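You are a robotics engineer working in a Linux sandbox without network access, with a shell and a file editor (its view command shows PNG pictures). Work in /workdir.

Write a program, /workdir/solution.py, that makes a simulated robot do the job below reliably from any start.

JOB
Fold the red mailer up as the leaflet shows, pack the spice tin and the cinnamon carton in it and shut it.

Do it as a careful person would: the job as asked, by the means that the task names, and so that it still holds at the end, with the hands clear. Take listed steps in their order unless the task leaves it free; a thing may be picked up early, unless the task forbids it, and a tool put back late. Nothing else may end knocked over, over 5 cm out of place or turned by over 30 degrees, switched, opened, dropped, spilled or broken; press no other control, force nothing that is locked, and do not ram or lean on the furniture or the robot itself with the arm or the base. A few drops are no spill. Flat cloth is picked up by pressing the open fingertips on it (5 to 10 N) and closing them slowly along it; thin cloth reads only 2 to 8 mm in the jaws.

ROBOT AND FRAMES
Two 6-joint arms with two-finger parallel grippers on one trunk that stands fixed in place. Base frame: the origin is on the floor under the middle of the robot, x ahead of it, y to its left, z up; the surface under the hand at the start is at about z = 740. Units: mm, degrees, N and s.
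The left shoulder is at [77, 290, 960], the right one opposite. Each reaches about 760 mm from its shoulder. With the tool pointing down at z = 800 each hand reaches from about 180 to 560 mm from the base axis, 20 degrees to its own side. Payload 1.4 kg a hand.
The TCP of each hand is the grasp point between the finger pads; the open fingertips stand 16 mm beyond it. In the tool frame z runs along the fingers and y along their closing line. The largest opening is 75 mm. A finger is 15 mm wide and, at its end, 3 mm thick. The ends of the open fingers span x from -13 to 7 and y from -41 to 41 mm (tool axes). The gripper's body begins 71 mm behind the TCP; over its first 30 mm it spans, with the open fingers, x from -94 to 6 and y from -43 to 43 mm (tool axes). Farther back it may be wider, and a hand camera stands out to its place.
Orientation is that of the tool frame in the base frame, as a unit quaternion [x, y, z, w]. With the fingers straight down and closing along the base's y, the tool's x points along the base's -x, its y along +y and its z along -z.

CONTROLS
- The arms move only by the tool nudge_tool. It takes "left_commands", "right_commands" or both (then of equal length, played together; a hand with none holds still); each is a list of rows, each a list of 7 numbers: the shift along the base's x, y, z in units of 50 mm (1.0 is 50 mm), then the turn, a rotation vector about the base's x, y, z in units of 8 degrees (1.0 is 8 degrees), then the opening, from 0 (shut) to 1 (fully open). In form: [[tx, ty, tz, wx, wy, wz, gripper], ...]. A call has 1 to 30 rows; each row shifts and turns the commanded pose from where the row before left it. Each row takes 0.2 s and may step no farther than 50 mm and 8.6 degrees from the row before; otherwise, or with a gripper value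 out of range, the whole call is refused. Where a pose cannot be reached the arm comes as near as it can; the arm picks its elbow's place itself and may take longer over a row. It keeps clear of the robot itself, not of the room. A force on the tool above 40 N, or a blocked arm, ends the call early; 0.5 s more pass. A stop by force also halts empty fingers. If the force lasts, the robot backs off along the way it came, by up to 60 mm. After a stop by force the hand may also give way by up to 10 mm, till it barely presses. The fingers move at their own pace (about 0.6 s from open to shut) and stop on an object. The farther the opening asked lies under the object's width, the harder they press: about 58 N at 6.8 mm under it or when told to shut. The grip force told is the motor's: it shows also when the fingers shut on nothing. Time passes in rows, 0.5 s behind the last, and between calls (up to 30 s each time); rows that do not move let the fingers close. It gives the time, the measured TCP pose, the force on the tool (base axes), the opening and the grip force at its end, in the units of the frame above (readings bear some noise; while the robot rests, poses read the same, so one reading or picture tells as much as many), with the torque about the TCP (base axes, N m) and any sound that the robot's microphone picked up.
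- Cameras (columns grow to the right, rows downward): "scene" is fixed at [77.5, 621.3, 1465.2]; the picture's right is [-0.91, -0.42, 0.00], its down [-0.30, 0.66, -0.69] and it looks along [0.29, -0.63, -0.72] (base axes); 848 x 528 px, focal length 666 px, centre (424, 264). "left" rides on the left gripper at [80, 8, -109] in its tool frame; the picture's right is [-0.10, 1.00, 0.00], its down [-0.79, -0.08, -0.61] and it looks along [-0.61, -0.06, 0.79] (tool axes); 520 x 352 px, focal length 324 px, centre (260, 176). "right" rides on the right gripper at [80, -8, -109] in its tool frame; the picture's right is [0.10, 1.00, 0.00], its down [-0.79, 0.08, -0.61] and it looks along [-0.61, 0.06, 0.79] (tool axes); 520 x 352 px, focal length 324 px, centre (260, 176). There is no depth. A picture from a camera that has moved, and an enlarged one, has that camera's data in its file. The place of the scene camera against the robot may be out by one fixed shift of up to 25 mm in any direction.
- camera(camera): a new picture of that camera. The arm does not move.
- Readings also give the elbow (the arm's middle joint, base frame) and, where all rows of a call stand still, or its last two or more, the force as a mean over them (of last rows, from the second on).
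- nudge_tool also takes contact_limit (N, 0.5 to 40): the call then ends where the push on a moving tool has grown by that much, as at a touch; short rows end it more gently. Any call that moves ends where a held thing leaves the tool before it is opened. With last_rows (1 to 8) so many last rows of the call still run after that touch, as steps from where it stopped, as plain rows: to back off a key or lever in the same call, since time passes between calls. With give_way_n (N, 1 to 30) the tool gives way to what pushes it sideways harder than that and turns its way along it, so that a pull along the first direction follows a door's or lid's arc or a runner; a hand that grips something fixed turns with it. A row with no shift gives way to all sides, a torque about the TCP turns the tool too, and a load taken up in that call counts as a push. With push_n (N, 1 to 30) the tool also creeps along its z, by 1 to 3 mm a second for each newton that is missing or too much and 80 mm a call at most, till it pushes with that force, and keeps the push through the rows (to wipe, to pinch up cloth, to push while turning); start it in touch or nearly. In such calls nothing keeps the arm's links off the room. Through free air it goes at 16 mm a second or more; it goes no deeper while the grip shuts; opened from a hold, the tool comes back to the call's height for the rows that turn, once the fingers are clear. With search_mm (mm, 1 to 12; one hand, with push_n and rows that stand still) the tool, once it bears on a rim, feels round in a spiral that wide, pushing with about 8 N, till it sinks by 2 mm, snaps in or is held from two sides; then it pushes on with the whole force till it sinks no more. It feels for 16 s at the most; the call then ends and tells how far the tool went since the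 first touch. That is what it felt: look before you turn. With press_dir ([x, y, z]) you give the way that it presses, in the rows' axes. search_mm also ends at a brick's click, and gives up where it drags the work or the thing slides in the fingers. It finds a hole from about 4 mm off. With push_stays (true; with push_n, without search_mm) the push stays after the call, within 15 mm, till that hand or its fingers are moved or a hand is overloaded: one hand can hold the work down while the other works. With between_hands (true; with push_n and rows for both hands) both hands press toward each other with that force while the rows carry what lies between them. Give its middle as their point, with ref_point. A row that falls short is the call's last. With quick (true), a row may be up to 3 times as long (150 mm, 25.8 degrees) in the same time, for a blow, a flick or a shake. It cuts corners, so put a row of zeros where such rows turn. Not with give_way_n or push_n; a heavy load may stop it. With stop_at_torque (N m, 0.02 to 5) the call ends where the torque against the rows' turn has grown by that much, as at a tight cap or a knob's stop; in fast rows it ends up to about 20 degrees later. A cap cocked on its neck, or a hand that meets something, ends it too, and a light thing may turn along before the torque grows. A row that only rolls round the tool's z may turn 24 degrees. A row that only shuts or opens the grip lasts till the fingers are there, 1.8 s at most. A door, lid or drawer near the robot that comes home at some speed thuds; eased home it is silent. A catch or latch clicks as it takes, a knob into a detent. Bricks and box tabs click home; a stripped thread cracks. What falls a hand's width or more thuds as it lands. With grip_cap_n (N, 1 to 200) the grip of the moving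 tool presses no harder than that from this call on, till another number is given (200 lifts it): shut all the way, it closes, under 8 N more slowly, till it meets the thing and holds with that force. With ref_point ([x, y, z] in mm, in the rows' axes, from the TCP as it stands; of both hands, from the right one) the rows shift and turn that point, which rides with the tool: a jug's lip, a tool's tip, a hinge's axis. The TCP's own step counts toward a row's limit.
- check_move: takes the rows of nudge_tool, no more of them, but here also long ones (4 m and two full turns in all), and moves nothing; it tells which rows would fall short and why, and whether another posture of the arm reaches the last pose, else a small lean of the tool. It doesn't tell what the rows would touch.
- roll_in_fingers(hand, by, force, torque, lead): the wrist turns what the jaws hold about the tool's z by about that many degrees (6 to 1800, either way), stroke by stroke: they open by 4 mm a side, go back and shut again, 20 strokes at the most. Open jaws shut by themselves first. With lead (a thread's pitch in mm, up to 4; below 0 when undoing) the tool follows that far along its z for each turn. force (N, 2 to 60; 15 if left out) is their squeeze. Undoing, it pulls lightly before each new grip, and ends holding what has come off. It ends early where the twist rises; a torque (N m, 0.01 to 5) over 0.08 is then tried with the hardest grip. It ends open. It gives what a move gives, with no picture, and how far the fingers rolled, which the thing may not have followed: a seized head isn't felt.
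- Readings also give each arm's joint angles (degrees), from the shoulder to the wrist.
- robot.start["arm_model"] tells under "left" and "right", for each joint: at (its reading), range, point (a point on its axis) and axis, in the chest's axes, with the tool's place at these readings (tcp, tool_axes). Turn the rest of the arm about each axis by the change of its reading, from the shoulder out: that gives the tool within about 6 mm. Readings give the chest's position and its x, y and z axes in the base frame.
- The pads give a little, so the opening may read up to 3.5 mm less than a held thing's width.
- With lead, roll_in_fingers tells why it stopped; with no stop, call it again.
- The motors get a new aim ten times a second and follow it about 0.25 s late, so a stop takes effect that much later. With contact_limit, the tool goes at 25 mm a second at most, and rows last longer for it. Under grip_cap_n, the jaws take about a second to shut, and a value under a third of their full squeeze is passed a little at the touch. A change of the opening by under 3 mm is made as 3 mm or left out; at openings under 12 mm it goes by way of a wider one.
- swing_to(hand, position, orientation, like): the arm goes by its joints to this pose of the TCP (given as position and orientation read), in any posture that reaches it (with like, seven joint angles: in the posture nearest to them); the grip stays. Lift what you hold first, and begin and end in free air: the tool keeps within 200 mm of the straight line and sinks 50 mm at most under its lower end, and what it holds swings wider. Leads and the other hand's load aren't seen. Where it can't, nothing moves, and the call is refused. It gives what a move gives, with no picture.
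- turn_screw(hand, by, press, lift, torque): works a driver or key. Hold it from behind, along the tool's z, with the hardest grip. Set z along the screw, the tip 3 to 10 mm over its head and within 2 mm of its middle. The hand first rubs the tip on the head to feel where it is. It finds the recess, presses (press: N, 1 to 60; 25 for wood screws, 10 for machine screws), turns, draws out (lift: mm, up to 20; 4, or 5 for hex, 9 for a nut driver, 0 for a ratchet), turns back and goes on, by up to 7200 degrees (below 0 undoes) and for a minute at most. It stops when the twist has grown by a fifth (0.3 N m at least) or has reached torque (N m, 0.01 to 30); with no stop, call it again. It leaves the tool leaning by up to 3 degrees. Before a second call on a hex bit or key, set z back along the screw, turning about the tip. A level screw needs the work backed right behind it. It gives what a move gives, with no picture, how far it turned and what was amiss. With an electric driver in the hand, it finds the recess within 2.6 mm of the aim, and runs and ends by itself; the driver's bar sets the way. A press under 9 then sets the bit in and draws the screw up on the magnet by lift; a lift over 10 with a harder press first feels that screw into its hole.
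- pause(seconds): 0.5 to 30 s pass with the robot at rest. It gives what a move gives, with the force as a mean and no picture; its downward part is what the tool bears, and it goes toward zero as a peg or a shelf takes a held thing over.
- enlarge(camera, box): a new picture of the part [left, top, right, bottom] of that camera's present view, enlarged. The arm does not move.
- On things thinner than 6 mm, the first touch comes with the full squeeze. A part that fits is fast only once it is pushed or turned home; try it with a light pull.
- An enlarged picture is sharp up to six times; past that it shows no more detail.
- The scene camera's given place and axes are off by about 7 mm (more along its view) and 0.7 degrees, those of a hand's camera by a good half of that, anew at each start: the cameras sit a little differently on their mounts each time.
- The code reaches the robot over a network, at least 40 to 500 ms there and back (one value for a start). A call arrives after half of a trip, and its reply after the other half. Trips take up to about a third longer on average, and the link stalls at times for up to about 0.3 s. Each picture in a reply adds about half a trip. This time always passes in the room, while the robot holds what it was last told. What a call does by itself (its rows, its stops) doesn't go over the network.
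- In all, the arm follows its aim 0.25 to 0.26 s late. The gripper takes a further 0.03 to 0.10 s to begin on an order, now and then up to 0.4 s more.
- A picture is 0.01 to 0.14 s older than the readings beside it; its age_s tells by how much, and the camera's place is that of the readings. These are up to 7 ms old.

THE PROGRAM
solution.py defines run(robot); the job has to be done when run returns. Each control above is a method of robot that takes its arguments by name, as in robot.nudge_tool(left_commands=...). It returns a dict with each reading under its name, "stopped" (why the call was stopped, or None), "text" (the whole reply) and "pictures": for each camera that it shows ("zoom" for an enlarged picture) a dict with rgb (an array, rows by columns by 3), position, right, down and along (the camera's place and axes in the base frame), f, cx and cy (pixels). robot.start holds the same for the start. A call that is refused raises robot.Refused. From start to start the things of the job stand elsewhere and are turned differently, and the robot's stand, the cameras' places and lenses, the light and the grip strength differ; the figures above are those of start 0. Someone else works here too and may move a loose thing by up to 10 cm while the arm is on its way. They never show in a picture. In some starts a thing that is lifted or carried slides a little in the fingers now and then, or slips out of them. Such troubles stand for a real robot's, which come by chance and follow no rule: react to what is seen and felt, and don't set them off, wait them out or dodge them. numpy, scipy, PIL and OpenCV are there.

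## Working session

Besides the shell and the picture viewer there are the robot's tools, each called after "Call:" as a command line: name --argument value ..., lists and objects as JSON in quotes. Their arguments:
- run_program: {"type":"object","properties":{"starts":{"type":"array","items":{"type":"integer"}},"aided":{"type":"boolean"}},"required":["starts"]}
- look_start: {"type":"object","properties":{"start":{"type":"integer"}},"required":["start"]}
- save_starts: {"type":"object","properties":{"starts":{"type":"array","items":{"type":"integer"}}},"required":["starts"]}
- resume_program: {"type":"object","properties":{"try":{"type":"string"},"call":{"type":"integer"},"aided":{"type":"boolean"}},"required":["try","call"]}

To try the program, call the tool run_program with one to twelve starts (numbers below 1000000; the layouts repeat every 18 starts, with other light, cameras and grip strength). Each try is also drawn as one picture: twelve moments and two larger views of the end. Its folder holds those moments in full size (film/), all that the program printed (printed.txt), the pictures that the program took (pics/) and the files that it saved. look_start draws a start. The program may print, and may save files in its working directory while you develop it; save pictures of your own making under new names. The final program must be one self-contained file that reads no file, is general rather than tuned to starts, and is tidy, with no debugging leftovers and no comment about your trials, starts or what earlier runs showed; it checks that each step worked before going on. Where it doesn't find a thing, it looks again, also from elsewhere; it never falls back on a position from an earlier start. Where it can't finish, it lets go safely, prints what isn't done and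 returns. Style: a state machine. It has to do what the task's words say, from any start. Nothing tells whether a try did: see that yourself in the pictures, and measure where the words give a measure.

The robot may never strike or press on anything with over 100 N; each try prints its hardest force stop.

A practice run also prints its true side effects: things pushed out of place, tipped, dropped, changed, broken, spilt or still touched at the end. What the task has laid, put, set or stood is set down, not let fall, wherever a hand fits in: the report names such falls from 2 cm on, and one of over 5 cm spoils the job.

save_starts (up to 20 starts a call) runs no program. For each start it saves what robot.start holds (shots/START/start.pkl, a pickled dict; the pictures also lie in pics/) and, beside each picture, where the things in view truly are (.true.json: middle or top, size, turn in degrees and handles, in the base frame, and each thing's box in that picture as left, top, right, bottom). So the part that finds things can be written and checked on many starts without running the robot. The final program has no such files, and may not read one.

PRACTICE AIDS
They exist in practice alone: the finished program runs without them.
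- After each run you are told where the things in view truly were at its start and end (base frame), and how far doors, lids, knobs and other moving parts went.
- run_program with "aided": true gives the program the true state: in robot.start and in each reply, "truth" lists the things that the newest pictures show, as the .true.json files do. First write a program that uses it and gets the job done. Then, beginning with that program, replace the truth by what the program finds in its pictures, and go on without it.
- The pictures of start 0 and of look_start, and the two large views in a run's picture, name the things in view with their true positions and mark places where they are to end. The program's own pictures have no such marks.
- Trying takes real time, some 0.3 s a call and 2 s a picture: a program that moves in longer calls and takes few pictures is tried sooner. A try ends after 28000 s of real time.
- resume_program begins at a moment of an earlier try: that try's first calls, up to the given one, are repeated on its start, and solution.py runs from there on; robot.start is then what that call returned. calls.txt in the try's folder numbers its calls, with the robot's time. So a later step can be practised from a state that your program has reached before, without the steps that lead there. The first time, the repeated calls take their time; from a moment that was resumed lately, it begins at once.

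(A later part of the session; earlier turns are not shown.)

```bash
cd /workdir; cat src/e_job.py
```

```text
# ---------------------------------------------------------------- the job

STEPS = {
    "survey": "find the mailer",
    "clear_way": "clear the way to the bench",
    "prise_wing": "prise the blank off the table",
    "raise_back": "raise the back wall",
    "stand_back": "stand the back wall up",
    "centre": "bring the mailer to the bench",
    "crease_back": "crease the back wall",
    "lean_back": "ease the lid back",
    "raise_front": "raise the front wall",
    "right_ears": "fold the right ears in",
    "left_ears": "fold the left ears in",
    "left_wall": "lock the left wall",
    "right_wall": "lock the right wall",
    "pack_tin": "pack the spice tin",
    "pack_carton": "pack the cinnamon carton",
    "fold_tuck": "fold the tuck flap",
    "right_wing": "fold the lid's right wing",
    "left_wing": "fold the lid's left wing",
    "lower_lid": "lower the lid",
    "tuck_in": "tuck the flap in",
    "press_lid": "press the lid shut",
}
TRIES = 8


class Job(Hands):
    """The state machine. A state does one of the STEPS and checks it; it gives the next state where that is out of turn."""

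    def __init__(self, robot):
        super().__init__(robot)
        self.state, self.visits = "survey", dict.fromkeys(STEPS, 0)
        self.worker, self.table_edge, self.creased = "left", np.inf, False

    @property
    def bench(self):
        """Where the mailer is first carried, with its flat front wall still on the table."""
        return vec(max(405, self.table_edge + 130), 0, 0)

    # ------------------------------------------------------------ making room

    def survey(self):
        for view in self.overview():
            self.belief.sight_fingertips(view)
        self.belief.expect_place((380, 0, 0), 40, 10)
        self.find_mailer()

    def clearance(self, ware, place):
        """How far a pack keeps from the ground that the blank and the fingers sweep on the way to the bench."""
        rim = ware.solid(place)[0]
        rim = np.vstack([rim, (rim + np.roll(rim, 1, 0)) / 2])
        stops = [(stop, 233) for stop in np.linspace(self.belief.place, self.bench, 5)] + [(self.bench, 258), (BENCH, 258)]
        return min((abs(apply(inv(laid(stop)), rim)[:, :2] - middle) - half).max(1).min()
                   for stop, span in stops for middle, half in (((-27, 0), (97, 150)), ((0, 0), (60, span))))

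    def parking(self, ware, hand, place, lean):
        """The nearest free place on the table where this hand can set a pack down and take it up again."""
        others = [seen for name, seen in self.last_seen.items() if name != ware.name]

        def ease(spot):
            u, v = apply(inv(self.belief.box), ware.solid(spot)[0])[:, :2].T
            free = min(self.clearance(ware, spot) - 35, abs(v).min() - 205, *[np.hypot(*(spot - other)[:2]) - 120 for other in others])
            return min(free, room(hand, laid(spot) @ grasp(lean)), room(hand, laid(spot, 45) @ grasp(lean))) if free > 0 else free

        spots = [vec(x, SIGN[hand] * y, heading)
                 for x in np.arange(max(self.table_edge + 60, 260), max(place[0], 520) + 1, 20)
                 for y in np.arange(max(abs(place[1]), 400), 240, -20)
                 for heading in (place[2], place[2] - 30, place[2] + 30, place[2] - 60, place[2] + 60)]
        return easiest(sorted(spots, key=lambda spot: np.linalg.norm(spot - place)), ease)

    def clear_way(self):
        """Moves the tin and the carton aside where they lie in the way of the folding."""
        self.table_edge = min(self.table_edge, *[solid[..., 0].min() for solid in folded_slabs(self.belief.box, {})])
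        for ware in WARES:
            place, hand = self.find(ware)
            if self.clearance(ware, place) < 25:
                place, hand = self.fetch(ware)
                place, lean, _ = self.grip_for(hand, place)
                spot = self.parking(ware, hand, place, lean)
                self.take(hand, ware, laid(place) @ grasp(lean))
                self.carry(self.rig.path(hand).to(laid(spot, 16) @ grasp(lean), step=20))
                self.set_down(laid(spot) @ grasp(lean), 20)
                require(self.clearance(ware, self.find(ware)[0]) > 10, f"the {ware.name} is still in the way")
            self.rig.run(self.stand_by(hand))

    # ------------------------------------------------------------ the back wall

    def draw_near(self):
        """Both hands press lightly on the floor and draw the blank toward the robot."""
        spot, pull = standing(-5, 68, edge_hand(33)), pose(-50 * X)
        self.rig.run(*[self.press(hand, spot, 6).to(pull @ self.at(hand, spot), step=6, push=down(6) - 3 * X).stay(0.2)
                       .to(pull @ self.at(hand, raised(spot, 60))) for hand in HANDS])
        self.belief.expect_place(self.belief.place - (35, 0, 0), 20, 5)
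        self.look_over(shift=20)

    def prise_wing(self):
        hand = min(HANDS, key=lambda side: np.linalg.norm(self.at(side, pose((190, 143, 0)))[:2, 3] - (77, SIGN[side] * 290)))
        self.worker = hand
        self.rig.run(*[self.swing(side, self.at(side, tip_at((-10, 130, 150), self.unturned(side) @ edge_hand(15)))) for side in HANDS])
        for tip_back in (5, 12, 20):
            if self.room(hand, *[tip_at((190, 110, 12), flat_hand(-rock, 0, tip_back)) for rock in (0, 22)]) > 5:
                return self.prise(hand, hand + " wing", vec(190, 143.3, 0), Y, -X, tip_back, 40)
        self.draw_near()
        return "prise_wing"

    def raise_back(self):
        """The lower open finger slides under the raised wing and swings the lid and the back wall up."""
        rig, hand, holder = self.rig, self.worker, OTHER[self.worker]
        fan = next((f for f in (0, 10, 20, 30, 40) if self.room(hand, tip_at((195, 100, 32), flat_hand(54, 0, f))) > 12), 48)

        def scoop(angle, v, z=0):
            rotation = rot(Y, -0.35 * angle) @ flat_hand(54, 0, fan * (1 - angle / 130))
            return tip_at((HALF_DEPTH + 133 * cos(angle), v, z + 133 * sin(angle)), rotation, finger(rotation, -Z))

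        rig.run(self.go(hand, scoop(0, 156, 70), scoop(0, 156, 15), grip=OPEN),
                self.press(holder, standing(-25, 55, self.unturned(holder) @ edge_hand(28)), 14))
        rig.run(self.go(hand, scoop(0, 154, 3), step=5).to(self.at(hand, scoop(0, 130, 3)), self.at(hand, scoop(0, 102, 6)), step=8))
        rig.run(self.go(hand, scoop(8, 96), scoop(18, 90), scoop(30, 85), step=12))
        rig.run(self.go(hand, *[scoop(angle, 85) for angle in (45, 60, 72, 84, 94)], step=30).stay(1.5))
        rig.run(self.go(hand, *[scoop(angle, 85) for angle in (76, 56, 36)], scoop(36, 170)))
        rig.run(self.rise(holder, 60), self.go(hand, tip_at((90, 190, 150), flat_hand(40, 20))))
        self.look_over(shift=12, back=(45, 0, 72), lid=(5, -8, 32), **{hand + " wing": (20, 0, 60)})
        return None if self.angle("back") > 28 else "prise_wing"

    def bend_back(self, newtons):
        """A fingertip behind the lid bends the back wall over the floor, then presses on the wall itself with this force."""
        rig, hand, holder = self.rig, self.worker, OTHER[self.worker]
        first = self.angle("back") - 18

        def behind(angle, v=65, radius=None, swings=None, lean=50):
            swing = np.interp(angle, (first, 135), swings or (first_swing, last_swing))
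            radius = radius or np.interp(angle, (30, 70, 100, 135), (110, 125, 125, 90))
            return tip_at((HALF_DEPTH + radius * cos(angle), v, radius * sin(angle)), flat_hand(lean, swing))

        first_swing = easiest((0, 15, 30, 45), lambda s: self.room(hand, *[behind(first, v, None, (s, s)) for v in (65, 175)]))
        last_swing = easiest((0, -15, -30, -45), lambda s: self.room(hand, behind(150, 65, None, (s, s))))
        stand = easiest([standing(-8, 188, rot(Z, s) @ edge_hand(38)) for s in (0, 10, -10, 20, -20, 30, -30)],
                        lambda T: self.room(holder, T, raised(T, 70)))
        rig.run(self.go(hand, tip_at((50, 190, 140), flat_hand(30, first_swing)), behind(first, 175), grip=SHUT),
                self.press(holder, stand, 22, grip=OPEN))
        path = self.go(hand, *[behind(angle) for angle in np.linspace(first, 135, 7)], step=30)
        if newtons:
            path.to(self.at(hand, behind(133, 72, 50, lean=56)), step=10, push=down(5)).stay(0.4)
            self.braced(path.to(self.at(hand, behind(146, 72, 53, lean=56)), push=self.towards(hand, newtons * vec(-0.15, 0, -1))))
            rig.wait(6)
            way_out = [behind(angle, 78, 50, lean=62) for angle in (115, 92, 66)] + [behind(62, 185, 56, lean=62)]
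            self.braced(self.go(hand, behind(140, 72, 53, lean=56), push=down(6)).to(*[self.at(hand, T) for T in way_out], step=20))
        else:
            self.braced(path)
            rig.wait(1)
            self.braced(self.go(hand, *[behind(angle) for angle in (120, 105, 85, 64)], behind(64, 180)))
        rig.run(self.rise(holder, 60), self.go(hand, tip_at((60, 210, 130), flat_hand(40, first_swing))))
        self.look_over(shift=12, back=(85 if newtons else 70, 0, 100), lid=(5, -8, 32), **{hand + " wing": (25, 0, 60)},
                       **{side + " back ear": (-8, -40, 8) for side in HANDS if newtons})

    def stand_back(self):
        self.bend_back(0)
        return None if self.angle("back") > 58 else "stand_back"

    def centre(self):
        """Carries the mailer by a wing to where both hands can work on it."""
        rig, hand, other = self.rig, self.worker, OTHER[self.worker]
        hold = self.take_wing(hand, self.go(other, tip_at((-50, 200, 170), self.unturned(other) @ edge_hand(10))))
        start = self.at(hand, raised(hold, 18))
        self.belief.expect_place(self.bench, 20, 8)
        rig.run(rig.path(hand).to(start, step=10).to(self.at(hand, raised(hold, 18)), step=15, turn=3).stay(0.4),
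                rig.path(other).stay(0.2).to(self.at(other, tip_at((-50, 200, 170), edge_hand(10))), step=15, turn=3), carrying=True)
        rig.run(self.go(hand, hold, step=6).stay(0.4))
        self.leave_wing(hand, hold)
        self.look_over(shift=20, back=(self.angle("back"), 52, 92), lid=(self.angle("lid"), -8, 32), **{hand + " wing": (20, 0, 60)})
        if not self.is_at(self.bench, 14, 5):
            return "centre"
        return "raise_front" if self.creased else None

    def crease_back(self):
        """The side walls only roll over the back ears once the back wall has lost most of its spring."""
        if not self.is_at(self.bench, 25, 8):
            return "centre"
        self.bend_back(21)
        return None if self.angle("back") > 78 or self.visits["crease_back"] > 2 else "crease_back"

    def lean_back(self):
        """Straightens the raised wing and eases the lid back, both out of the way of the work on the walls."""
        rig, hand, holder = self.rig, self.worker, OTHER[self.worker]
        self.take_wing(hand, self.press(holder, standing(-20, 188, edge_hand(38)), 14, grip=OPEN))
        leant = tip_at((122, 108, 118), edge_hand(55, 8))
        rig.run(self.go(hand, self.wing_hold(95, -10), step=15).stay(0.6).stay(0.6, grip=OPEN).to(self.at(hand, leant), step=20)
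                .stay(0.4).to(self.at(hand, pose(-30 * X) @ leant), step=20))
        self.leave_wing(hand, pose(-30 * X) @ leant)
        rig.run(self.rise(holder, 60))
        self.look_over(back=(72, 56, 100), **{hand + " wing": (0, -24, 40)})
        self.creased = True
        return None if self.angle(hand + " wing") < 14 or self.visits["lean_back"] > 2 else "lean_back"

    # ------------------------------------------------------------ the front wall, the ears and the side walls

    def scoop_front(self, hand, holder):
        """One open finger slides under the prised front wall and swings it up, while the other hand pins the floor."""
        self.rig.run(self.press(holder, standing(-15, 58, edge_hand(40)), 24))
        self.prise(hand, "front", vec(-124, 60, 0), -X, Y, 20, 28)
        rotation = easiest([edge_hand(25, forward) for forward in (42, 36, 30)],
                           lambda R: self.room(hand, tip_at((-134, 58, 5), R, finger(R, -X))))

        def behind(angle, radius):
            return tip_at((-HALF_DEPTH - radius * cos(angle), 58, radius * sin(angle)), rotation, finger(rotation, -X))

        path = self.go(hand, raised(behind(4, 74), 50), raised(behind(4, 74), 10)).to(self.at(hand, behind(4, 72)), step=5)
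        path.to(self.at(hand, behind(5, 56)), step=8)
        for angle in (18, 35, 52, 70, 84, 96):
            path.to(self.at(hand, behind(angle, np.interp(angle, (18, 60), (53, 48)))), step=6,
                    push=self.towards(hand, min(4 + angle / 9, 9) * vec(sin(angle), 0, cos(angle))))
        self.braced(path.stay(1.6))
        self.braced(self.go(hand, behind(70, 50), behind(45, 52), front_hold(70, 28), grip=66, step=12))
        self.rig.run(self.rise(holder, 90))

    def raise_front(self):
        rig, hand, other = self.rig, "left", "right"
        if self.angle("front") < 40:
            if not self.is_at(self.bench, 28, 9):
                return "centre"
            self.scoop_front(hand, other)
            self.belief.expect_angle("front", 70, 5)
        else:
            rig.run(self.go(hand, self.lookout(hand), raised(front_hold(self.angle("front")), 70), grip=66))
        rig.run(self.go(hand, front_hold(self.angle("front")), push=down(4)).stay(1.0, grip=SHUT))
        require(self.has_card(hand), "the front wall is not in the jaws")
        rig.run(self.go(hand, front_hold(92), front_hold(104), push=down(5)),
                self.go(other, backed(raised(front_hold(86), 70), 60), self.lookout(other)))
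        rig.wait(3)
        self.belief.expect_place(BENCH, 8, 3)
        self.belief.expect_angle("front", 86, 0.5)
        rig.run(self.go(hand, front_hold(86), push=down(3), step=10).to(self.at(hand, front_hold(86)), push=down(18)))
        self.holder = hand
        self.inspect([other], 8, back=(72, 56, 96))

    def fold_ears(self, hand):
        """A fingertip bends both ears of one side well past square."""
        rig = self.rig
        self.hold_front(OTHER[hand])
        for wall, end in (("front", -1), ("back", 1)):
            def behind(angle, radius=43, gap=4):
                sway = np.interp(angle, (20, 60, 100, 130), (6, 0, 2, 10)) if wall == "back" else 0
                swing = np.interp(angle, (10, 120), (10, 42) if wall == "back" else (0, 18))
                hinge, radius = vec(end * HALF_DEPTH + sway, 95, 31), radius - 5 * (angle > 110)
                return tip_at(hinge + radius * vec(-end * sin(angle), cos(angle), 0) + gap * vec(end * cos(angle), sin(angle), 0),
                              flat_hand(57, swing))

            start = behind(0, 40, 36 if wall == "front" else 50)
            path = self.go(hand, pose((0, 60, 30)) @ start, grip=SHUT).to(self.at(hand, start), step=30)
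            for angle in (10, 35, 60, 80, 100, 122, 145):
                path.to(self.at(hand, behind(angle)), step=14, push=self.towards(hand, -3 * vec(end * cos(angle), sin(angle), 0)))
< truncated lines 256-320 >
...lief.expect_angle(f"{hand} {crease}", 90, 0.3)

    def left_wall(self):
        self.hold_front("right")
        self.prop_back("left")
        self.roll_wall("left")

    def right_wall(self):
        self.hold_front("left")
        self.roll_wall("right")
        self.release_front()
        self.belief.expect_angle("front", 90, 1)
        self.belief.expect_angle("back", 89, 1)

    # ------------------------------------------------------------ packing

    def extent(self, ware, place):
        """The least and the greatest u and v that a pack takes up in the mailer."""
        corners = apply(inv(self.belief.box), ware.solid(place)[0])[:, :2]
        return corners.min(0), corners.max(0)

    def put_in(self, hand, ware, place, depth):
        """Takes a pack, from the table or from a wrong place in the mailer, and sets it down this far back on the floor."""
        rig, other = self.rig, OTHER[hand]

        def holding(u, z, v=4):
            return self.at(hand, pose((u, v, z), rot(Y, -clear_of_lid(u)) @ rot(Z, -90)) @ grasp(lean))

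        if self.is_inside(place):
            lean, (u, _, heading) = 14, self.in_mailer(place)
            flat = laid((*place[:2], self.belief.place[2] + heading - 180 * (hand == "left")), CARD + 2) @ grasp(lean)
            rig.run(rig.path(hand).to(holding(0, 105, 30), grip=ware.width + 14))
            self.take(hand, ware, about(flat[:3, 3], self.belief.box[:3, 1], -clear_of_lid(u)) @ flat, ware.width + 14)
        else:
            place, lean, _ = self.grip_for(hand, place)
            rig.run(self.swing(other, self.at(other, self.lookout(other)), grip=OPEN))
            self.inspect([other], 8)
            self.take(hand, ware, laid(place) @ grasp(lean))
            self.carry(self.swing(hand, holding(-20, 24, 250), step=25))
            self.carry(rig.path(hand).to(holding(-10, 92, 190), holding(0, 92), step=30))
        self.carry(rig.path(hand).to(holding(0.8 * depth, 50), holding(depth, 34), holding(depth, 20), step=10))
        self.set_down(holding(depth, CARD + ware.width / 2 * sin(clear_of_lid(depth))), 5)
        self.set_in.add(ware.name)
        rig.run(rig.path(hand).to(holding(0, 110, 30), self.at(hand, self.lookout(hand))))

    def slide(self, hand, start, shift, newtons):
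        """Shut fingertips come down at a point in the mailer and move level from there, pressing down with this force."""
        def tip(u, v, z):
            return self.at(hand, tip_at((u, SIGN[hand] * v, z), edge_hand(14, clear_of_lid(u))))

        rig, end = self.rig, start + (*shift, 0)
        rig.run(rig.path(hand).to(tip(0, SIGN[hand] * 30, 120), tip(*start[:2], 45), grip=SHUT).to(tip(*start), step=8, push=down(newtons))
                .to(tip(*end), step=4, push=down(newtons) + self.belief.box[:3, :2] @ unit(shift) * (0.5 + 0.4 * newtons)).stay(0.4))
        rig.run(rig.path(hand).to(tip(*end[:2], 45), step=12).to(tip(0, SIGN[hand] * 30, 120), self.at(hand, self.lookout(hand))))

    def pack(self, ware, depth, front, back):
        """Sets a pack in, then moves it until it lies between front and back and leaves room for the lid's wings."""
        place, hand = self.fetch(ware)
        (least, most), (u, v, heading) = self.extent(ware, place), self.in_mailer(place)
        graspable = u > -8 and abs(heading - 90) < 35
        if not self.is_inside(place) or (graspable and ware.name not in self.set_in):
            self.put_in(hand, ware, place, depth)
            return self.state
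        shift = np.maximum((front, -74) - least, 0) - np.maximum(most - (back, 74), 0)
        flaps_free = least[0] > -55.5 and max(-least[1], most[1]) < 80
        if flaps_free and (abs(shift[0]) < 3.5 or self.visits[self.state] > 5):
            return None
        if flaps_free and shift[0] < 0 and most[0] < 36:
            self.slide(hand, vec(most[0] + 13, v, 12), (shift[0] - 8, 0), 0)
        else:
            self.slide(hand, vec(u, v, CARD + Ware.THICK), shift, 4)
        return self.state

    def pack_tin(self):
        """The tin goes along the front wall, but for a gap for the tuck flap."""
        return self.pack(TIN, 0, -50, 2)

    def pack_carton(self):
        return self.pack(CARTON, 40, 2, 62)

    # ------------------------------------------------------------ the lid

    def turning_over(self):
        return tip_at((10, 225, 165), flat_hand(25))

    def fold_tuck(self):
        """One hand pinches the upright lid while a fingertip of the other bends the tuck flap over."""
        rig, hand, holder = self.rig, "right", "left"
        hold, crease = tip_at((HALF_DEPTH, 58, 132), overhand(60)), vec(HALF_DEPTH, 25, HEIGHT + LID + CARD / 2)

        def jaws(tip, opening, forward=0):
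            rotation = edge_hand(55, forward)
            return tip_at(tip, rotation, finger(rotation, -X, opening))

        def given():
            return rig.tool(holder) @ inv(self.at(holder, hold))

        self.look_at_lid(lid=(0, -20, 20))
        rig.run(self.go(holder, self.turning_over(), backed(hold, 105), grip=50), self.go(hand, jaws(crease + (35, 130, 46), 0), grip=SHUT))
        rig.run(self.go(holder, hold, step=25).stay(1.0, grip=SHUT))
        require(self.has_card(holder), "the lid is not in the jaws")
        rig.run(self.go(hand, jaws(crease + (35, 0, 46), 0), jaws(crease + (12, 0, 46), 0, 5), step=20))
        angle, newtons = 0, 5
        for _ in range(18):
            goal = min(angle + 20, 102)
            tip = crease + np.interp(goal, (20, 70), (45, 37)) * upright_by(goal) + 3 * upright_by(goal - 90)
            opening = max(HALF_DEPTH + 8 - tip[0], 0)
            T = self.at(hand, jaws(tip, opening, np.interp(goal, (20, 70), (5, -12))))
            self.braced(rig.path(hand).to(given() @ T, step=8, grip=opening, push=self.towards(hand, newtons * upright_by(goal + 90))))
            u, _, z = apply(inv(given() @ self.belief.box) @ rig.tool(hand), finger(T[:3, :3], -X, rig.width(hand))) - crease
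            angle, before = (np.degrees(np.arctan2(-u, z)) + 90) % 360 - 86, angle
            newtons = np.clip(newtons + (14 - (angle - before)) / 8, 3, 11)
            if angle > 92 or not 20 < np.hypot(u, z) < 62:
                break
        free = jaws(crease + (-30, 0, 60), opening, -5)
        self.braced(rig.path(hand).to(given() @ self.at(hand, free), step=12).to(self.at(hand, backed(free, 110))))
        rig.run(rig.path(holder).stay(0.6, grip=50).to(*[self.at(holder, T) for T in (backed(hold, 105), self.turning_over())]))
        self.look_at_lid(tuck=(50, 0, 100), lid=(0, -20, 20))
        return None if self.angle("tuck") > 30 else "fold_tuck"

    def fold_wing(self, hand):
        """One finger carries the wing round to the lid's front while the other stays behind the lid."""
        rig = self.rig

        def jaws(u, v, opening):
            rotation = overhand(55)
            return tip_at((u, v, 116), rotation, finger(rotation, -X, opening))

        rig.run(*[self.go(side, self.lookout(side), grip=OPEN) for side in HANDS])
        self.hold_front(OTHER[hand], 90)
        self.inspect([hand], 5, lid=(0, -12, 12))
        start = jaws(HALF_DEPTH + 30, 125, 0)
        path = self.go(hand, self.turning_over(), backed(start, 70), start, grip=SHUT)
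        for angle in (0, 25, 50, 75, 100, 125, 145, 160):
            radius = np.interp(angle, (25, 60, 100, 140), (38, 35, 35, 42))
            u, v = vec(HALF_DEPTH, 87) + radius * vec(-sin(angle), cos(angle)) + 4 * vec(cos(angle), sin(angle))
            u, opening = (min(u, HALF_DEPTH + 8), max(HALF_DEPTH + 8 - u, 0)) if angle < 160 else (48, 14)
            path.to(self.at(hand, jaws(u, v, opening)), step=10, grip=opening,
                    push=self.towards(hand, -4 * sin(min(angle * 2, 90)) * (angle < 140) * vec(cos(angle), sin(angle), 0)))
            if angle in (25, 75, 125, 160):
                rig.run(path, grip_cap_n=25)
                path = rig.path(hand)
        rig.wait(SETTING_TIME)
        free = jaws(HALF_DEPTH + 6 - OPEN, 50, OPEN)
        rig.run(self.go(hand, free, grip=OPEN, step=9).to(*[self.at(hand, T) for T in (backed(free, 120), self.turning_over())]), grip_cap_n=200)
        self.release_front()
        self.look_at_lid(lid=(0, -20, 20), **{hand + " wing": (96, 0, 120)})
        return None if self.angle(hand + " wing") > 80 else hand + "_wing"

    def right_wing(self):
        return self.fold_wing("right")

    def left_wing(self):
        return self.fold_wing("left")

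    def lower_lid(self):
        """The fold between lid and tuck flap goes deep into the open jaws, which bear down on it and bend the lid over."""
        rig, hand, first = self.rig, "left", self.angle("lid")

        def cradle(lid, gap=1, back=0):
            rotation = edge_hand(35, lid)
            return tip_at(on_lid(lid, LID + CARD / 2, 55, CARD / 2 + gap), rotation, finger(rotation, X) * Y + (6, 0, back - 71))

        rig.run(self.go(hand, raised(cradle(first, 11, 125), 10), cradle(first, 11, 125), grip=OPEN))
        rig.run(self.go(hand, cradle(first, 11, 20), step=15).to(self.at(hand, cradle(first, 3)), step=8, push=down(3)))
        for lid, newtons in ((first, 12), (12, 12), (24, 10), (36, 7), (48, 5)):
            rig.run(self.go(hand, cradle(max(lid, first)), step=8, turn=4, push=down(newtons)))
        rig.run(self.go(hand, cradle(44), push=down(2)).to(self.at(hand, cradle(26, 6, 5)), turn=4).to(self.at(hand, cradle(26, 8, 125)), step=25))
        self.look_at_lid(lid=(22, -8, 64), tuck=(54, 28, 100))
        return None if self.angle("lid") > 10 else "lower_lid"

    def lid_press(self, lid, forward=-8):
        """The pose in which the rear one of two fingers, 50 mm apart, lies on the lid."""
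        rotation = edge_hand(35, forward)
        return tip_at(on_lid(lid, 80, -5), rotation, finger(rotation, X, 50) + 4 * X)

    def tuck_in(self):
        """The jaws straddle the fold between lid and tuck flap, and squeeze the flap inward as they bring the lid down."""
        rig, hand, holder = self.rig, "left", "right"
        first, rest = self.angle("lid"), self.angle("tuck")

        def straddle(lid, tuck):
            rotation = edge_hand(35, np.clip(lid + tuck / 2 - 95, -15, 42))
            tip = on_lid(lid, LID, -8, 0) + 34 * upright_by(lid + tuck) + CARD / 2 * upright_by(lid + tuck - 90)
            opening = 68 * cos(tuck / 2) + CARD * sin(tuck / 2)
            return tip_at(tip, rotation, finger(rotation, -X, opening) + 4 * X), opening

        def backing(u, v):
            return tip_at((u, v, 42), flat_hand(67))

        start, opening = straddle(first, rest)
        rig.run(self.go(holder, self.lookout(holder), raised(backing(60, 205), 60), backing(95, 150), backing(80, 2), grip=SHUT),
                self.go(hand, raised(start, 50), grip=opening))
        rig.run(self.go(holder, backing(63, 2), step=5), self.go(hand, raised(start, 8), step=12))
        extra, backstop = np.zeros(3), rig.tool(holder)[:3, 3]
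        for lid, tuck in np.maximum([(0, 0), (33, 62), (42, 72), (45, 84), (47, 96), (50, 114), (59, 114), (68, 110)], (first, rest)):
            T, opening = straddle(lid, tuck)
            push = -self.towards(hand, (tuck - rest) / 10 * upright_by(lid + 5))
            for _ in range(4):
                given = pose((rig.tool(holder)[:3, 3] - backstop) * X)
                self.braced(rig.path(hand).to(given @ self.at(hand, T), step=6, turn=4, grip=opening, push=push + extra))
                if np.linalg.norm(rig.lag(hand)) < 3.5:
                    break
                extra = extra + 0.2 * rig.lag(hand)
        self.braced(self.go(hand, self.lid_press(73, 10), grip=50, push=down(4)))
        rig.run(self.go(hand, self.lid_press(78), step=6, push=down(5)).stay(0.4))
        rig.run(self.go(hand, self.lid_press(60), raised(self.lid_press(50), 50), step=10),
                self.go(holder, backing(80, 2), backing(95, 150), raised(backing(60, 205), 60)))
        self.look_at_lid(lid=(76, 20, 92), tuck=(90, 48, 120))
        return None if self.angle("lid") > 62 else "tuck_in"

    def press_lid(self):
        rig, hand, first = self.rig, "left", min(self.angle("lid"), 84)
        rig.run(self.go(hand, raised(self.lid_press(first), 50), raised(self.lid_press(first), 8), grip=50))
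        rig.run(self.go(hand, self.lid_press(84), step=6, push=down(6)).to(self.at(hand, self.lid_press(90)), step=6, push=down(10)))
        rig.wait(SETTING_TIME)
        rig.run(self.go(hand, self.lid_press(84), self.lid_press(76), step=3).to(self.at(hand, raised(self.lid_press(76), 60))))
        self.look_at_lid(lid=(90, 20, 92))
        if self.angle("lid") < 85:
            return "press_lid" if self.angle("lid") > 62 else "tuck_in"
        return None

    # ------------------------------------------------------------ the machine

    def clear_hands(self):
        try:
            self.put_back()
        except Snag as snag:
            print("Could not put the pack back:", snag)
        for hand in sorted(HANDS, key=lambda side: side == self.holder):
            self.let_go(hand)
        self.holder = self.load = None

    def recover(self):
        """Takes the hands away and measures anew where the mailer is and how far its loose panels are folded."""
        done = list(STEPS).index
        stage, loose = done(self.state), {}
        if done("prise_wing") <= stage <= done("lean_back"):
            loose.update({"back": (0, 100), "lid": (-8, 32), self.worker + " wing": (-24, 60)})
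        if done("raise_front") <= stage <= done("left_wall"):
            loose.update({"front": (0, 96), "back": (48, 96)})
        if done("fold_tuck") <= stage:
            loose.update({"lid": (-20, 92), "tuck": (0, 120)})
        self.clear_hands()
        self.find_mailer(**{crease: (self.angle(crease), *span) for crease, span in loose.items()})
        if self.angle("back") < 28:
            return "clear_way"
        return "stand_back" if self.state == "raise_back" else self.state

    def step(self):
        """Runs the present state and gives the next, or None when the job is done."""
        later = iter(list(STEPS)[list(STEPS).index(self.state) + 1:])
        try:
            return getattr(self, self.state)() or next(later, None)
        except (Snag, self.rig.robot.Refused) as snag:
            print(f"Could not {STEPS[self.state]}: {snag}")
            return self.recover()

    def work(self):
        try:
            while self.state:
                self.visits[self.state] += 1
                require(self.visits[self.state] <= TRIES, f"too many tries to {STEPS[self.state]}")
                self.state = self.step()
            print("The mailer is folded, packed and shut.")
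        except (Snag, self.rig.robot.Refused) as snag:
            self.clear_hands()
            print(f"Stopped: {snag}. Not done:", ", ".join(list(STEPS.values())[list(STEPS).index(self.state):]))


def run(robot):
    Job(robot).work()
```

```bash
cd /workdir; cat src/d_hands.py
```

```text
# ---------------------------------------------------------------- hand poses
# Poses in the mailer's frame are written for the left hand; `Hands.at` mirrors them for the right.

BENCH = vec(385, 0, 0)
FLIP = np.diag([1.0, -1, 1, 1])
SETTING_TIME = 4


def flat_hand(lean, swing=0.0, forward=0.0):
    """Fingers closing along v and camera to the front; tipped to the front, leant out, then swung round to the front."""
    return rot(Z, swing) @ rot(X, -lean) @ rot(Y, -forward) @ DOWN


def edge_hand(lean, forward=0.0):
    """Fingers closing along u and camera to the side; leant out to the side, then to the front."""
    return rot(Y, -forward) @ rot(X, -lean) @ frame(-Z, Y)


def overhand(lean):
    """Like edge_hand, but with the camera on the inner side, where the fingers have their straight edge."""
    return edge_hand(lean) @ rot(Z, 180)


def tip_at(point, rotation, tip=TIP):
    return pose(np.asarray(point, float) - rotation @ tip, rotation)


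def finger(rotation, direction, opening=OPEN):
    """The tip, in the tool's frame, of the finger that lies farther in this direction."""
    return TIP + np.sign(rotation[:, 1] @ direction) * opening / 2 * Y


def standing(u, v, rotation):
    """The pose with the fingertips' lower corner on the card."""
    return tip_at((u, v, CARD), rotation, vec(0.5 - 5.5 * np.sign(rotation[2, 0]), 0, TIP[2]))


def front_hold(angle, radius=26):
    """The pose that pinches the front wall, standing at this angle, with the fingertips this far from its crease."""
    return about(vec(-HALF_DEPTH, 0, CARD / 2), Y, angle - 90) @ tip_at((-HALF_DEPTH, 58, radius), edge_hand(30))


def upright_by(angle):
    """The direction that is tipped by this angle from straight up toward the front."""
    return vec(-sin(angle), 0, cos(angle))


def on_lid(angle, radius, v, out=CARD / 2):
    """A point on the outside of the lid, lowered by this angle, this far from its hinge."""
    return vec(HALF_DEPTH, v, HEIGHT + CARD / 2) + radius * upright_by(angle) + out * upright_by(angle - 90)


def raised(T, height):
    return pose(height * Z) @ T


def backed(T, distance):
    """The pose drawn back along the fingers."""
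    return T @ pose(-distance * Z)


def down(newtons):
    return -newtons * Z


def laid(place, height=0.0):
    return pose((*place[:2], TABLE + height), rot(Z, place[2]))


def grasp(lean):
    """The pose, in a pack's frame, that holds it across its middle, leaning toward the camera's side."""
    return tip_at((0, 0, 9), flat_hand(0, 0, lean))


def clear_of_lid(u):
    """How far a hand that reaches into the mailer at u has to lean to the front for its wrist to clear the upright lid."""
    return np.degrees(np.arcsin(np.clip((u + 28) / 190, 0, 0.5)))


def bearing(hand, place):
    """The direction, in degrees, in which this arm reaches out to a place."""
    return np.degrees(np.arctan2(place[1] - SIGN[hand] * 300, place[0] - 60))


def nearer_hand(place):
    return "left" if place[1] > 0 else "right"


def easiest(options, ease, enough=10):
    """The first option that is easy enough, or else the one that comes nearest to that."""
    return max(options, key=lambda option: min(ease(option), enough))


# ---------------------------------------------------------------- moves and looks that the steps share

class Hands:
    def __init__(self, robot):
        self.rig = Rig(robot)
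        self.holder = self.load = None
        self.last_seen, self.set_in = {}, set()

    @property
    def belief(self):
        return self.rig.belief

    def angle(self, crease):
        return self.belief.angles[crease]

    def at(self, hand, T):
        return self.belief.box @ (T if hand == "left" else FLIP @ T @ FLIP)

    def towards(self, hand, direction):
        return self.belief.box[:3, :3] @ (vec(1, SIGN[hand], 1) * direction)

    def room(self, hand, *poses):
        return min(room(hand, self.at(hand, T)) for T in poses)

    def unturned(self, hand):
        """The turn that takes most of the mailer's heading out of a hand's pose."""
        return rot(Z, -0.6 * SIGN[hand] * self.belief.place[2])

    def is_at(self, place, shift, turn):
        miss = self.belief.place - place
        return np.hypot(*miss[:2]) < shift and abs(miss[2]) < turn

    def has_card(self, hand):
        return 0.8 < self.rig.width(hand) < 8

    def go(self, hand, *poses, **options):
        return self.rig.path(hand).to(*[self.at(hand, T) for T in poses], **options)

    def swing(self, hand, goal, **options):
        """The path to a pose in the base frame that rolls the wrist the way its joint can go."""
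        path = self.rig.path(hand)
        start = path.last[0]
        _, _, axes, angles = arm_posture(hand, start)
        roll = arm_posture(hand, goal)[3][5] - angles[5]
        if abs(roll) > 110:
            path.to(pose((start + goal)[:3, 3] / 2, rot(axes[5], roll / 2) @ start[:3, :3]), **options)
        return path.to(goal, **options)

    def press(self, hand, T, newtons, grip=SHUT):
        """The path that comes down gently on the card at T and presses on it."""
        return (self.go(hand, raised(T, 70), grip=grip).to(self.at(hand, raised(T, 12)))
                .to(self.at(hand, raised(T, -2)), step=5).to(self.at(hand, T), push=down(newtons)))

    def braced(self, path):
        """Plays one hand's path while the other, which holds the mailer, counters its sideways push."""
        T, opening, force = self.rig.row[OTHER[path.hand]]
        rows = [(T, opening, force * Z - push * (1, 1, 0)) for _, _, push in path.rows]
        self.rig.run(path, Path(OTHER[path.hand], rows[-1], rows))

    def rise(self, hand, height):
        path = self.rig.path(hand)
        return path.to(path.last[0]).to(raised(path.last[0], height))

    def let_go(self, hand):
        """Opens a hand a little and draws it back along its fingers, then up."""
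        rig = self.rig
        rig.restart(hand, min(rig.width(hand) + 12, OPEN))
        start = rig.row[hand][0]
        rig.try_run(rig.path(hand).stay(0.6), grip_cap_n=200)
        if start[2, 3] < TABLE + 190:
            ways = [[backed(start, back), raised(backed(start, back), up)] for back in (70, 35, 0) for up in (90, 50, 20)]
            rig.try_run(rig.path(hand).to(*easiest(ways, lambda way: min(room(hand, T) for T in way), 2), step=20))

    # ------------------------------------------------------------ the mailer

    def lookout(self, hand):
        return tip_at((0, 215, 160), self.unturned(hand) @ edge_hand(4))

    def measure(self, views, shift, expected):
        """Fits the mailer's place and the creases named, each given as (expected, least, most). Tells if it fits."""
        belief, before = self.belief, (self.belief.state.copy(), self.belief.cov.copy())
        creases = {name.replace("_", " "): angles for name, angles in expected.items()}
        for name, (angle, _, _) in creases.items():
            belief.expect_angle(name, angle, 5)
        belief.expect_place(belief.place, min(shift, 40), min(shift / 3, 10))
        if shift > 40:
            belief.expect_place(belief.search_place(views, belief.place, shift, 54), 40, 10)
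        for _ in range(2 if creases else 1):
            if 8 < shift <= 40:
                belief.expect_place(belief.search_place(views, belief.place, 42, 18), 6, 2)
            for name, (_, least, most) in creases.items():
                belief.scan_angle(views, name, np.arange(least, most + 1, 4.0))
        fits = [belief.fit(view, belief.search_place([view], belief.place, 42, 6) if shift > 40 else None) for view in views]
        if any(share > 0.6 and count > 40 for share, count in fits):
            return True
        belief.state, belief.cov = before
        for view in views:
            belief.aim_view(view)
        return False

    def inspect(self, hands=HANDS, shift=6, **expected):
        views = [self.rig.look(hand) for hand in hands]
        require(self.measure(views, shift, expected) or self.measure(views, 30, expected), "the mailer is not where it should be")

    def look_over(self, **options):
        self.rig.run(*[self.swing(hand, self.at(hand, self.lookout(hand)), grip=SHUT) for hand in HANDS])
        self.inspect(**options)

    def look_at_lid(self, **expected):
        self.rig.run(*[self.go(hand, tip_at((10, 150, 230), edge_hand(22)), grip=OPEN) for hand in HANDS])
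        self.inspect(shift=12, **expected)

    def overview(self, x=340, y=140, yaw=0):
        """Takes both hands high over the table and gives their pictures."""
        goals = {hand: pose((x, SIGN[hand] * y, 1000), flat_hand(0, SIGN[hand] * yaw)) for hand in HANDS}
        self.rig.run(*[self.swing(hand, goals[hand], grip=OPEN) for hand in HANDS])
        return [self.rig.look(hand) for hand in HANDS]

    def find_mailer(self, **expected):
        for viewpoint in ((340, 140), (290, 150, -20), (330, 260, -60)):
            if self.measure(self.overview(*viewpoint) + [self.rig.look("scene")], 224, expected):
                return
        raise Snag("the mailer is nowhere to be seen")

    def hold_front(self, hand, angle=86):
        """Pinches the front wall upright and presses the mailer down on the bench; the other hand then lets go of it."""
        rig, belief, before = self.rig, self.belief, self.holder
        if before == hand:
            return
        first = min(self.angle("front"), angle)
        rig.run(self.go(hand, pose(80 * upright_by(90 - first)) @ front_hold(first), grip=40)
                .to(self.at(hand, front_hold(first)), step=25).stay(1.0, grip=SHUT))
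        require(self.has_card(hand), "the front wall is not in the jaws")
        if before is None and not (first > 80 and self.is_at(BENCH, 22, 5)):
            rig.run(self.go(hand, front_hold(angle), push=down(4)))
            belief.expect_place(BENCH, 8, 3)
            belief.expect_angle("front", angle, 0.5)
            rig.run(self.go(hand, front_hold(angle), push=down(3), step=10, turn=3))
        rig.run(self.go(hand, front_hold(angle), push=down(18)))
        self.release_front()
        self.holder = hand

    def release_front(self):
        if self.holder:
            path, self.holder = self.rig.path(self.holder), None
            self.rig.run(path.to(path.last[0]).stay(0.6, grip=40).to(raised(path.last[0], 80)))

    def prise(self, hand, flap, edge, outward, camera_side, tip_back, most):
        """One open finger pins the card, the other pinches a flat flap's edge and rocks it up; it stays a little raised."""
        rig, gap = self.rig, 6
        upright = rot(np.cross(Z, camera_side), tip_back) @ frame(-Z, camera_side)
        pin, bite = edge + (gap - OPEN) * outward + CARD * Z, OPEN - gap

        def rocked(angle, opening=OPEN):
            return tip_at(pin, rot(np.cross(outward, Z), angle) @ upright, finger(upright, -outward, opening) + 4 * X)

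        def pinching(angle, opening):
            return trim @ self.at(hand, rocked(angle, opening))

        most = next((a for a in range(most, 16, -4) if self.room(hand, rocked(a)) > 5), 16)
        rig.run(self.go(hand, raised(rocked(0), 100), raised(rocked(0), 60), grip=OPEN))
        self.inspect([hand], 8)
        for attempt in range(5):
            if self.angle(flap) > (7 if attempt else 14):
                return
            rig.run(self.go(hand, raised(rocked(-2), 12), step=25))
            trim = pose(rig.lag(hand) * (1, 1, 0))
            for level, angle in ((-2.2 - 0.8 * (attempt % 2), 20), (-1.0, most)):
                path = rig.path(hand).to(pinching(level, OPEN), step=5, push=rig.row[hand][2])
                path.to(path.last[0], push=down(12)).to(pinching(level, bite), push=down(12), grip=bite - 3).stay(0.8)
                path.to(pinching(0.5, bite), push=down(12), grip=bite - 22, turn=1.5)
                path.to(pinching(angle, bite - angle / 8), push=down(12)).stay(0.2)
                rig.try_run(path, grip_cap_n=7)
                rig.try_run(rig.path(hand).stay(0.4, grip=OPEN).to(pinching(angle / 2, OPEN), push=down(6)))
            rig.run(self.rise(hand, 15).to(self.at(hand, raised(rocked(0), 60))), grip_cap_n=200)
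            self.inspect([hand], 4, **{flap: (9, 0, 60)})
        require(self.angle(flap) > 7, f"the {flap} does not come off the table")

    def take_wing(self, hand, beside):
        """Pinches a wing of the upright lid, while the other hand plays the path beside."""
        hold = self.wing_hold(self.angle("back"), min(self.angle(hand + " wing"), 20))
        self.rig.run(self.go(hand, pose((-50, 30, 0)) @ backed(hold, 60), backed(hold, 60), grip=OPEN), beside)
        self.rig.run(self.go(hand, hold, step=25).stay(1.0, grip=SHUT))
        require(self.has_card(hand), "the lid's wing is not in the jaws")
        return hold

    def wing_hold(self, back, wing):
        poses = panel_poses({"back": back, "lid": self.angle("lid"), "left wing": wing})
        return poses["left wing"] @ tip_at((188, 108, CARD / 2), rot(Y, 90) @ edge_hand(50))

    def leave_wing(self, hand, hold):
        outside = backed(hold, 60)
        self.rig.run(self.rig.path(hand).stay(0.4, grip=OPEN).to(self.at(hand, outside), self.at(hand, pose((-60, 30, 0)) @ outside)))

    # ------------------------------------------------------------ the packs

    def stand_by(self, hand):
        return self.swing(hand, pose((350, SIGN[hand] * 270, 930), flat_hand(0, -SIGN[hand] * 45)), grip=OPEN)

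    def in_mailer(self, place):
        """A pack's place in the mailer's frame."""
        u, v, _ = apply(inv(self.belief.box), (*place[:2], TABLE))
        return vec(u, v, (place[2] - self.belief.place[2]) % 180)

    def is_inside(self, place):
        return self.angle("front") > 80 and (abs(self.in_mailer(place)[:2]) < (HALF_DEPTH, HALF_WIDTH)).all()

    def grip_for(self, hand, place):
        """How best to take a pack: the place with its heading turned to suit the wrist, the lean, and the room left."""
        def ease(option):
            hold = laid(option[0]) @ grasp(option[1])
            return min(room(hand, hold), room(hand, raised(hold, 45)), 12 + option[1])

        options = [(vec(*place[:2], place[2] + turn), lean) for lean in (14, 22, 8, 30, 0, -10) for turn in (0, 180)]
        best = easiest(options, ease)
        return (*best, ease(best))

    def close_look(self, hand, ware, place):
        """Brings a hand's camera over a place and gives what it sees of the pack."""
        if self.is_inside(place):
            self.rig.run(self.go(hand, self.lookout(hand), tip_at((-10, 52, 145), edge_hand(1, 7)), grip=OPEN))
            view = self.rig.look(hand)
            self.rig.run(self.go(hand, self.lookout(hand)))
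            self.measure([view], 6, {})
            return ware.sight(view, inside=True)
        turned, lean, _ = self.grip_for(hand, place)
        headings = (turned[2], bearing(hand, place), bearing(hand, place) - SIGN[hand] * 60)
        viewpoints = [laid((*place[:2], heading)) @ grasp(tilt) @ pose((back, 0, -105))
                      for back in (50, 100, 150) for heading in headings for tilt in (min(lean, 14), 20, -10)]
        viewpoint = easiest(viewpoints, lambda T: room(hand, T), 6)
        self.rig.run(self.swing(hand, viewpoint, grip=OPEN))
        return ware.sight(self.rig.look(hand))

    def clues(self, ware):
        """Places where the pack may be: where it was last, then what ever more pictures show."""
        if ware.name in self.last_seen:
            yield self.last_seen[ware.name]
        for viewpoint in ((330, 330), (340, 200, 50), (290, 150, -20), (300, 400, -50)):
            views = self.overview(*viewpoint) + [self.rig.look("scene")]
            for place, misfit in sorted((ware.sight(view) for view in views), key=lambda sighting: sighting[1]):
                if place is not None:
                    yield place

    def find(self, ware):
        """The pack's place as a hand's camera sees it from close by, and that hand."""
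        for place in self.clues(ware):
            for _ in range(3):
                if not (170 < place[0] < 760 and abs(place[1]) < 680):
                    break
                aim, hand = place, nearer_hand(place)
                place, misfit = self.close_look(hand, ware, aim)
                if place is None:
                    break
                if misfit < 2.5 and np.linalg.norm((place - aim)[:2]) < 45:
                    self.last_seen[ware.name] = place
                    return place, hand
        raise Snag(f"the {ware.name} is nowhere to be seen")

    def rake(self, hand, place):
        """Presses shut fingertips on a pack that is out of reach and draws it nearer. Gives where it should then be."""
        way = -vec(cos(bearing(hand, place)), sin(bearing(hand, place)), 0)
        distance = easiest(range(30, 121, 15), lambda far: self.grip_for(hand, place + far * way)[2], 14)
        touches = [laid((*place[:2], bearing(hand, place))) @ tip_at((0, 0, Ware.THICK), flat_hand(-SIGN[hand] * lean, -SIGN[hand] * 90))
                   for lean in (20, 35, 50, 60)]
        touch = easiest(touches, lambda T: min(room(hand, T), room(hand, raised(T, 40))))
        drawn = pose(distance * way) @ touch
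        self.rig.run(self.swing(hand, raised(touch, 40), grip=SHUT).to(raised(touch, 8), step=15).to(touch, step=4, push=down(5))
                     .to(drawn, step=8, push=down(5) + 2 * way).stay(0.2).to(raised(drawn, 50), step=15))
        return place + distance * way

    def fetch(self, ware):
        """Finds a pack and, where it lies too far out, draws it within reach. Gives its place and the hand to take it."""
        for _ in range(4):
            place, hand = self.find(ware)
            if place[0] < 450 or self.is_inside(place) or self.grip_for(hand, place)[2] > 4:
                return place, hand
            self.last_seen[ware.name] = self.rake(hand, place)
        raise Snag(f"the {ware.name} is out of reach")

    def has_ware(self, hand, ware):
        return abs(self.rig.width(hand) - ware.width) < 7

    def take(self, hand, ware, hold, opening=OPEN):
        """Shuts the jaws on a pack at this pose of the base frame and lifts it a little."""
        rig = self.rig
        self.set_in.discard(ware.name)
        rig.run(self.swing(hand, backed(hold, 45), grip=opening).to(hold, step=10))
        require(rig.lag(hand)[2] > -8, f"a finger came down on the {ware.name}")
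        rig.run(rig.path(hand).stay(1.4, grip=SHUT), grip_cap_n=20)
        self.load = (hand, ware, hold)
        self.carry(rig.path(hand).to(raised(hold, 22), step=10))

    def carry(self, path):
        hand, ware, _ = self.load
        try:
            self.rig.run(path, carrying=True)
        finally:
            tool = self.rig.tool(hand)
            self.last_seen[ware.name] = vec(*tool[:2, 3], np.degrees(np.arctan2(-tool[0, 1], tool[1, 1])))
        require(self.has_ware(hand, ware), f"the {ware.name} is not in the jaws")

    def set_down(self, T, spread):
        """Lowers the pack until it bears, opens the jaws by this much and draws them out along the fingers."""
        rig, (hand, ware, _) = self.rig, self.load
        self.carry(rig.path(hand).to(T, step=5, push=down(3)).stay(0.4))
        require(rig.lag(hand)[2] > -16, f"the {ware.name} came down on something")
        self.load = None
        rig.run(rig.path(hand).stay(0.8, grip=rig.width(hand) + spread).to(backed(T, 25), step=8).to(backed(T, 70), step=15), grip_cap_n=200)

    def put_back(self):
        """Returns a pack that is still in the jaws to where it was taken from."""
        if self.load and self.has_ware(*self.load[:2]):
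            hand, _, hold = self.load
            self.rig.restart(hand, SHUT)
            over = [raised(T, TABLE + 115 - T[2, 3]) for T in (self.rig.tool(hand), hold)]
            self.carry(self.rig.path(hand).to(*over, raised(hold, 12), step=20))
            self.set_down(hold, 12)
        self.load = None
```

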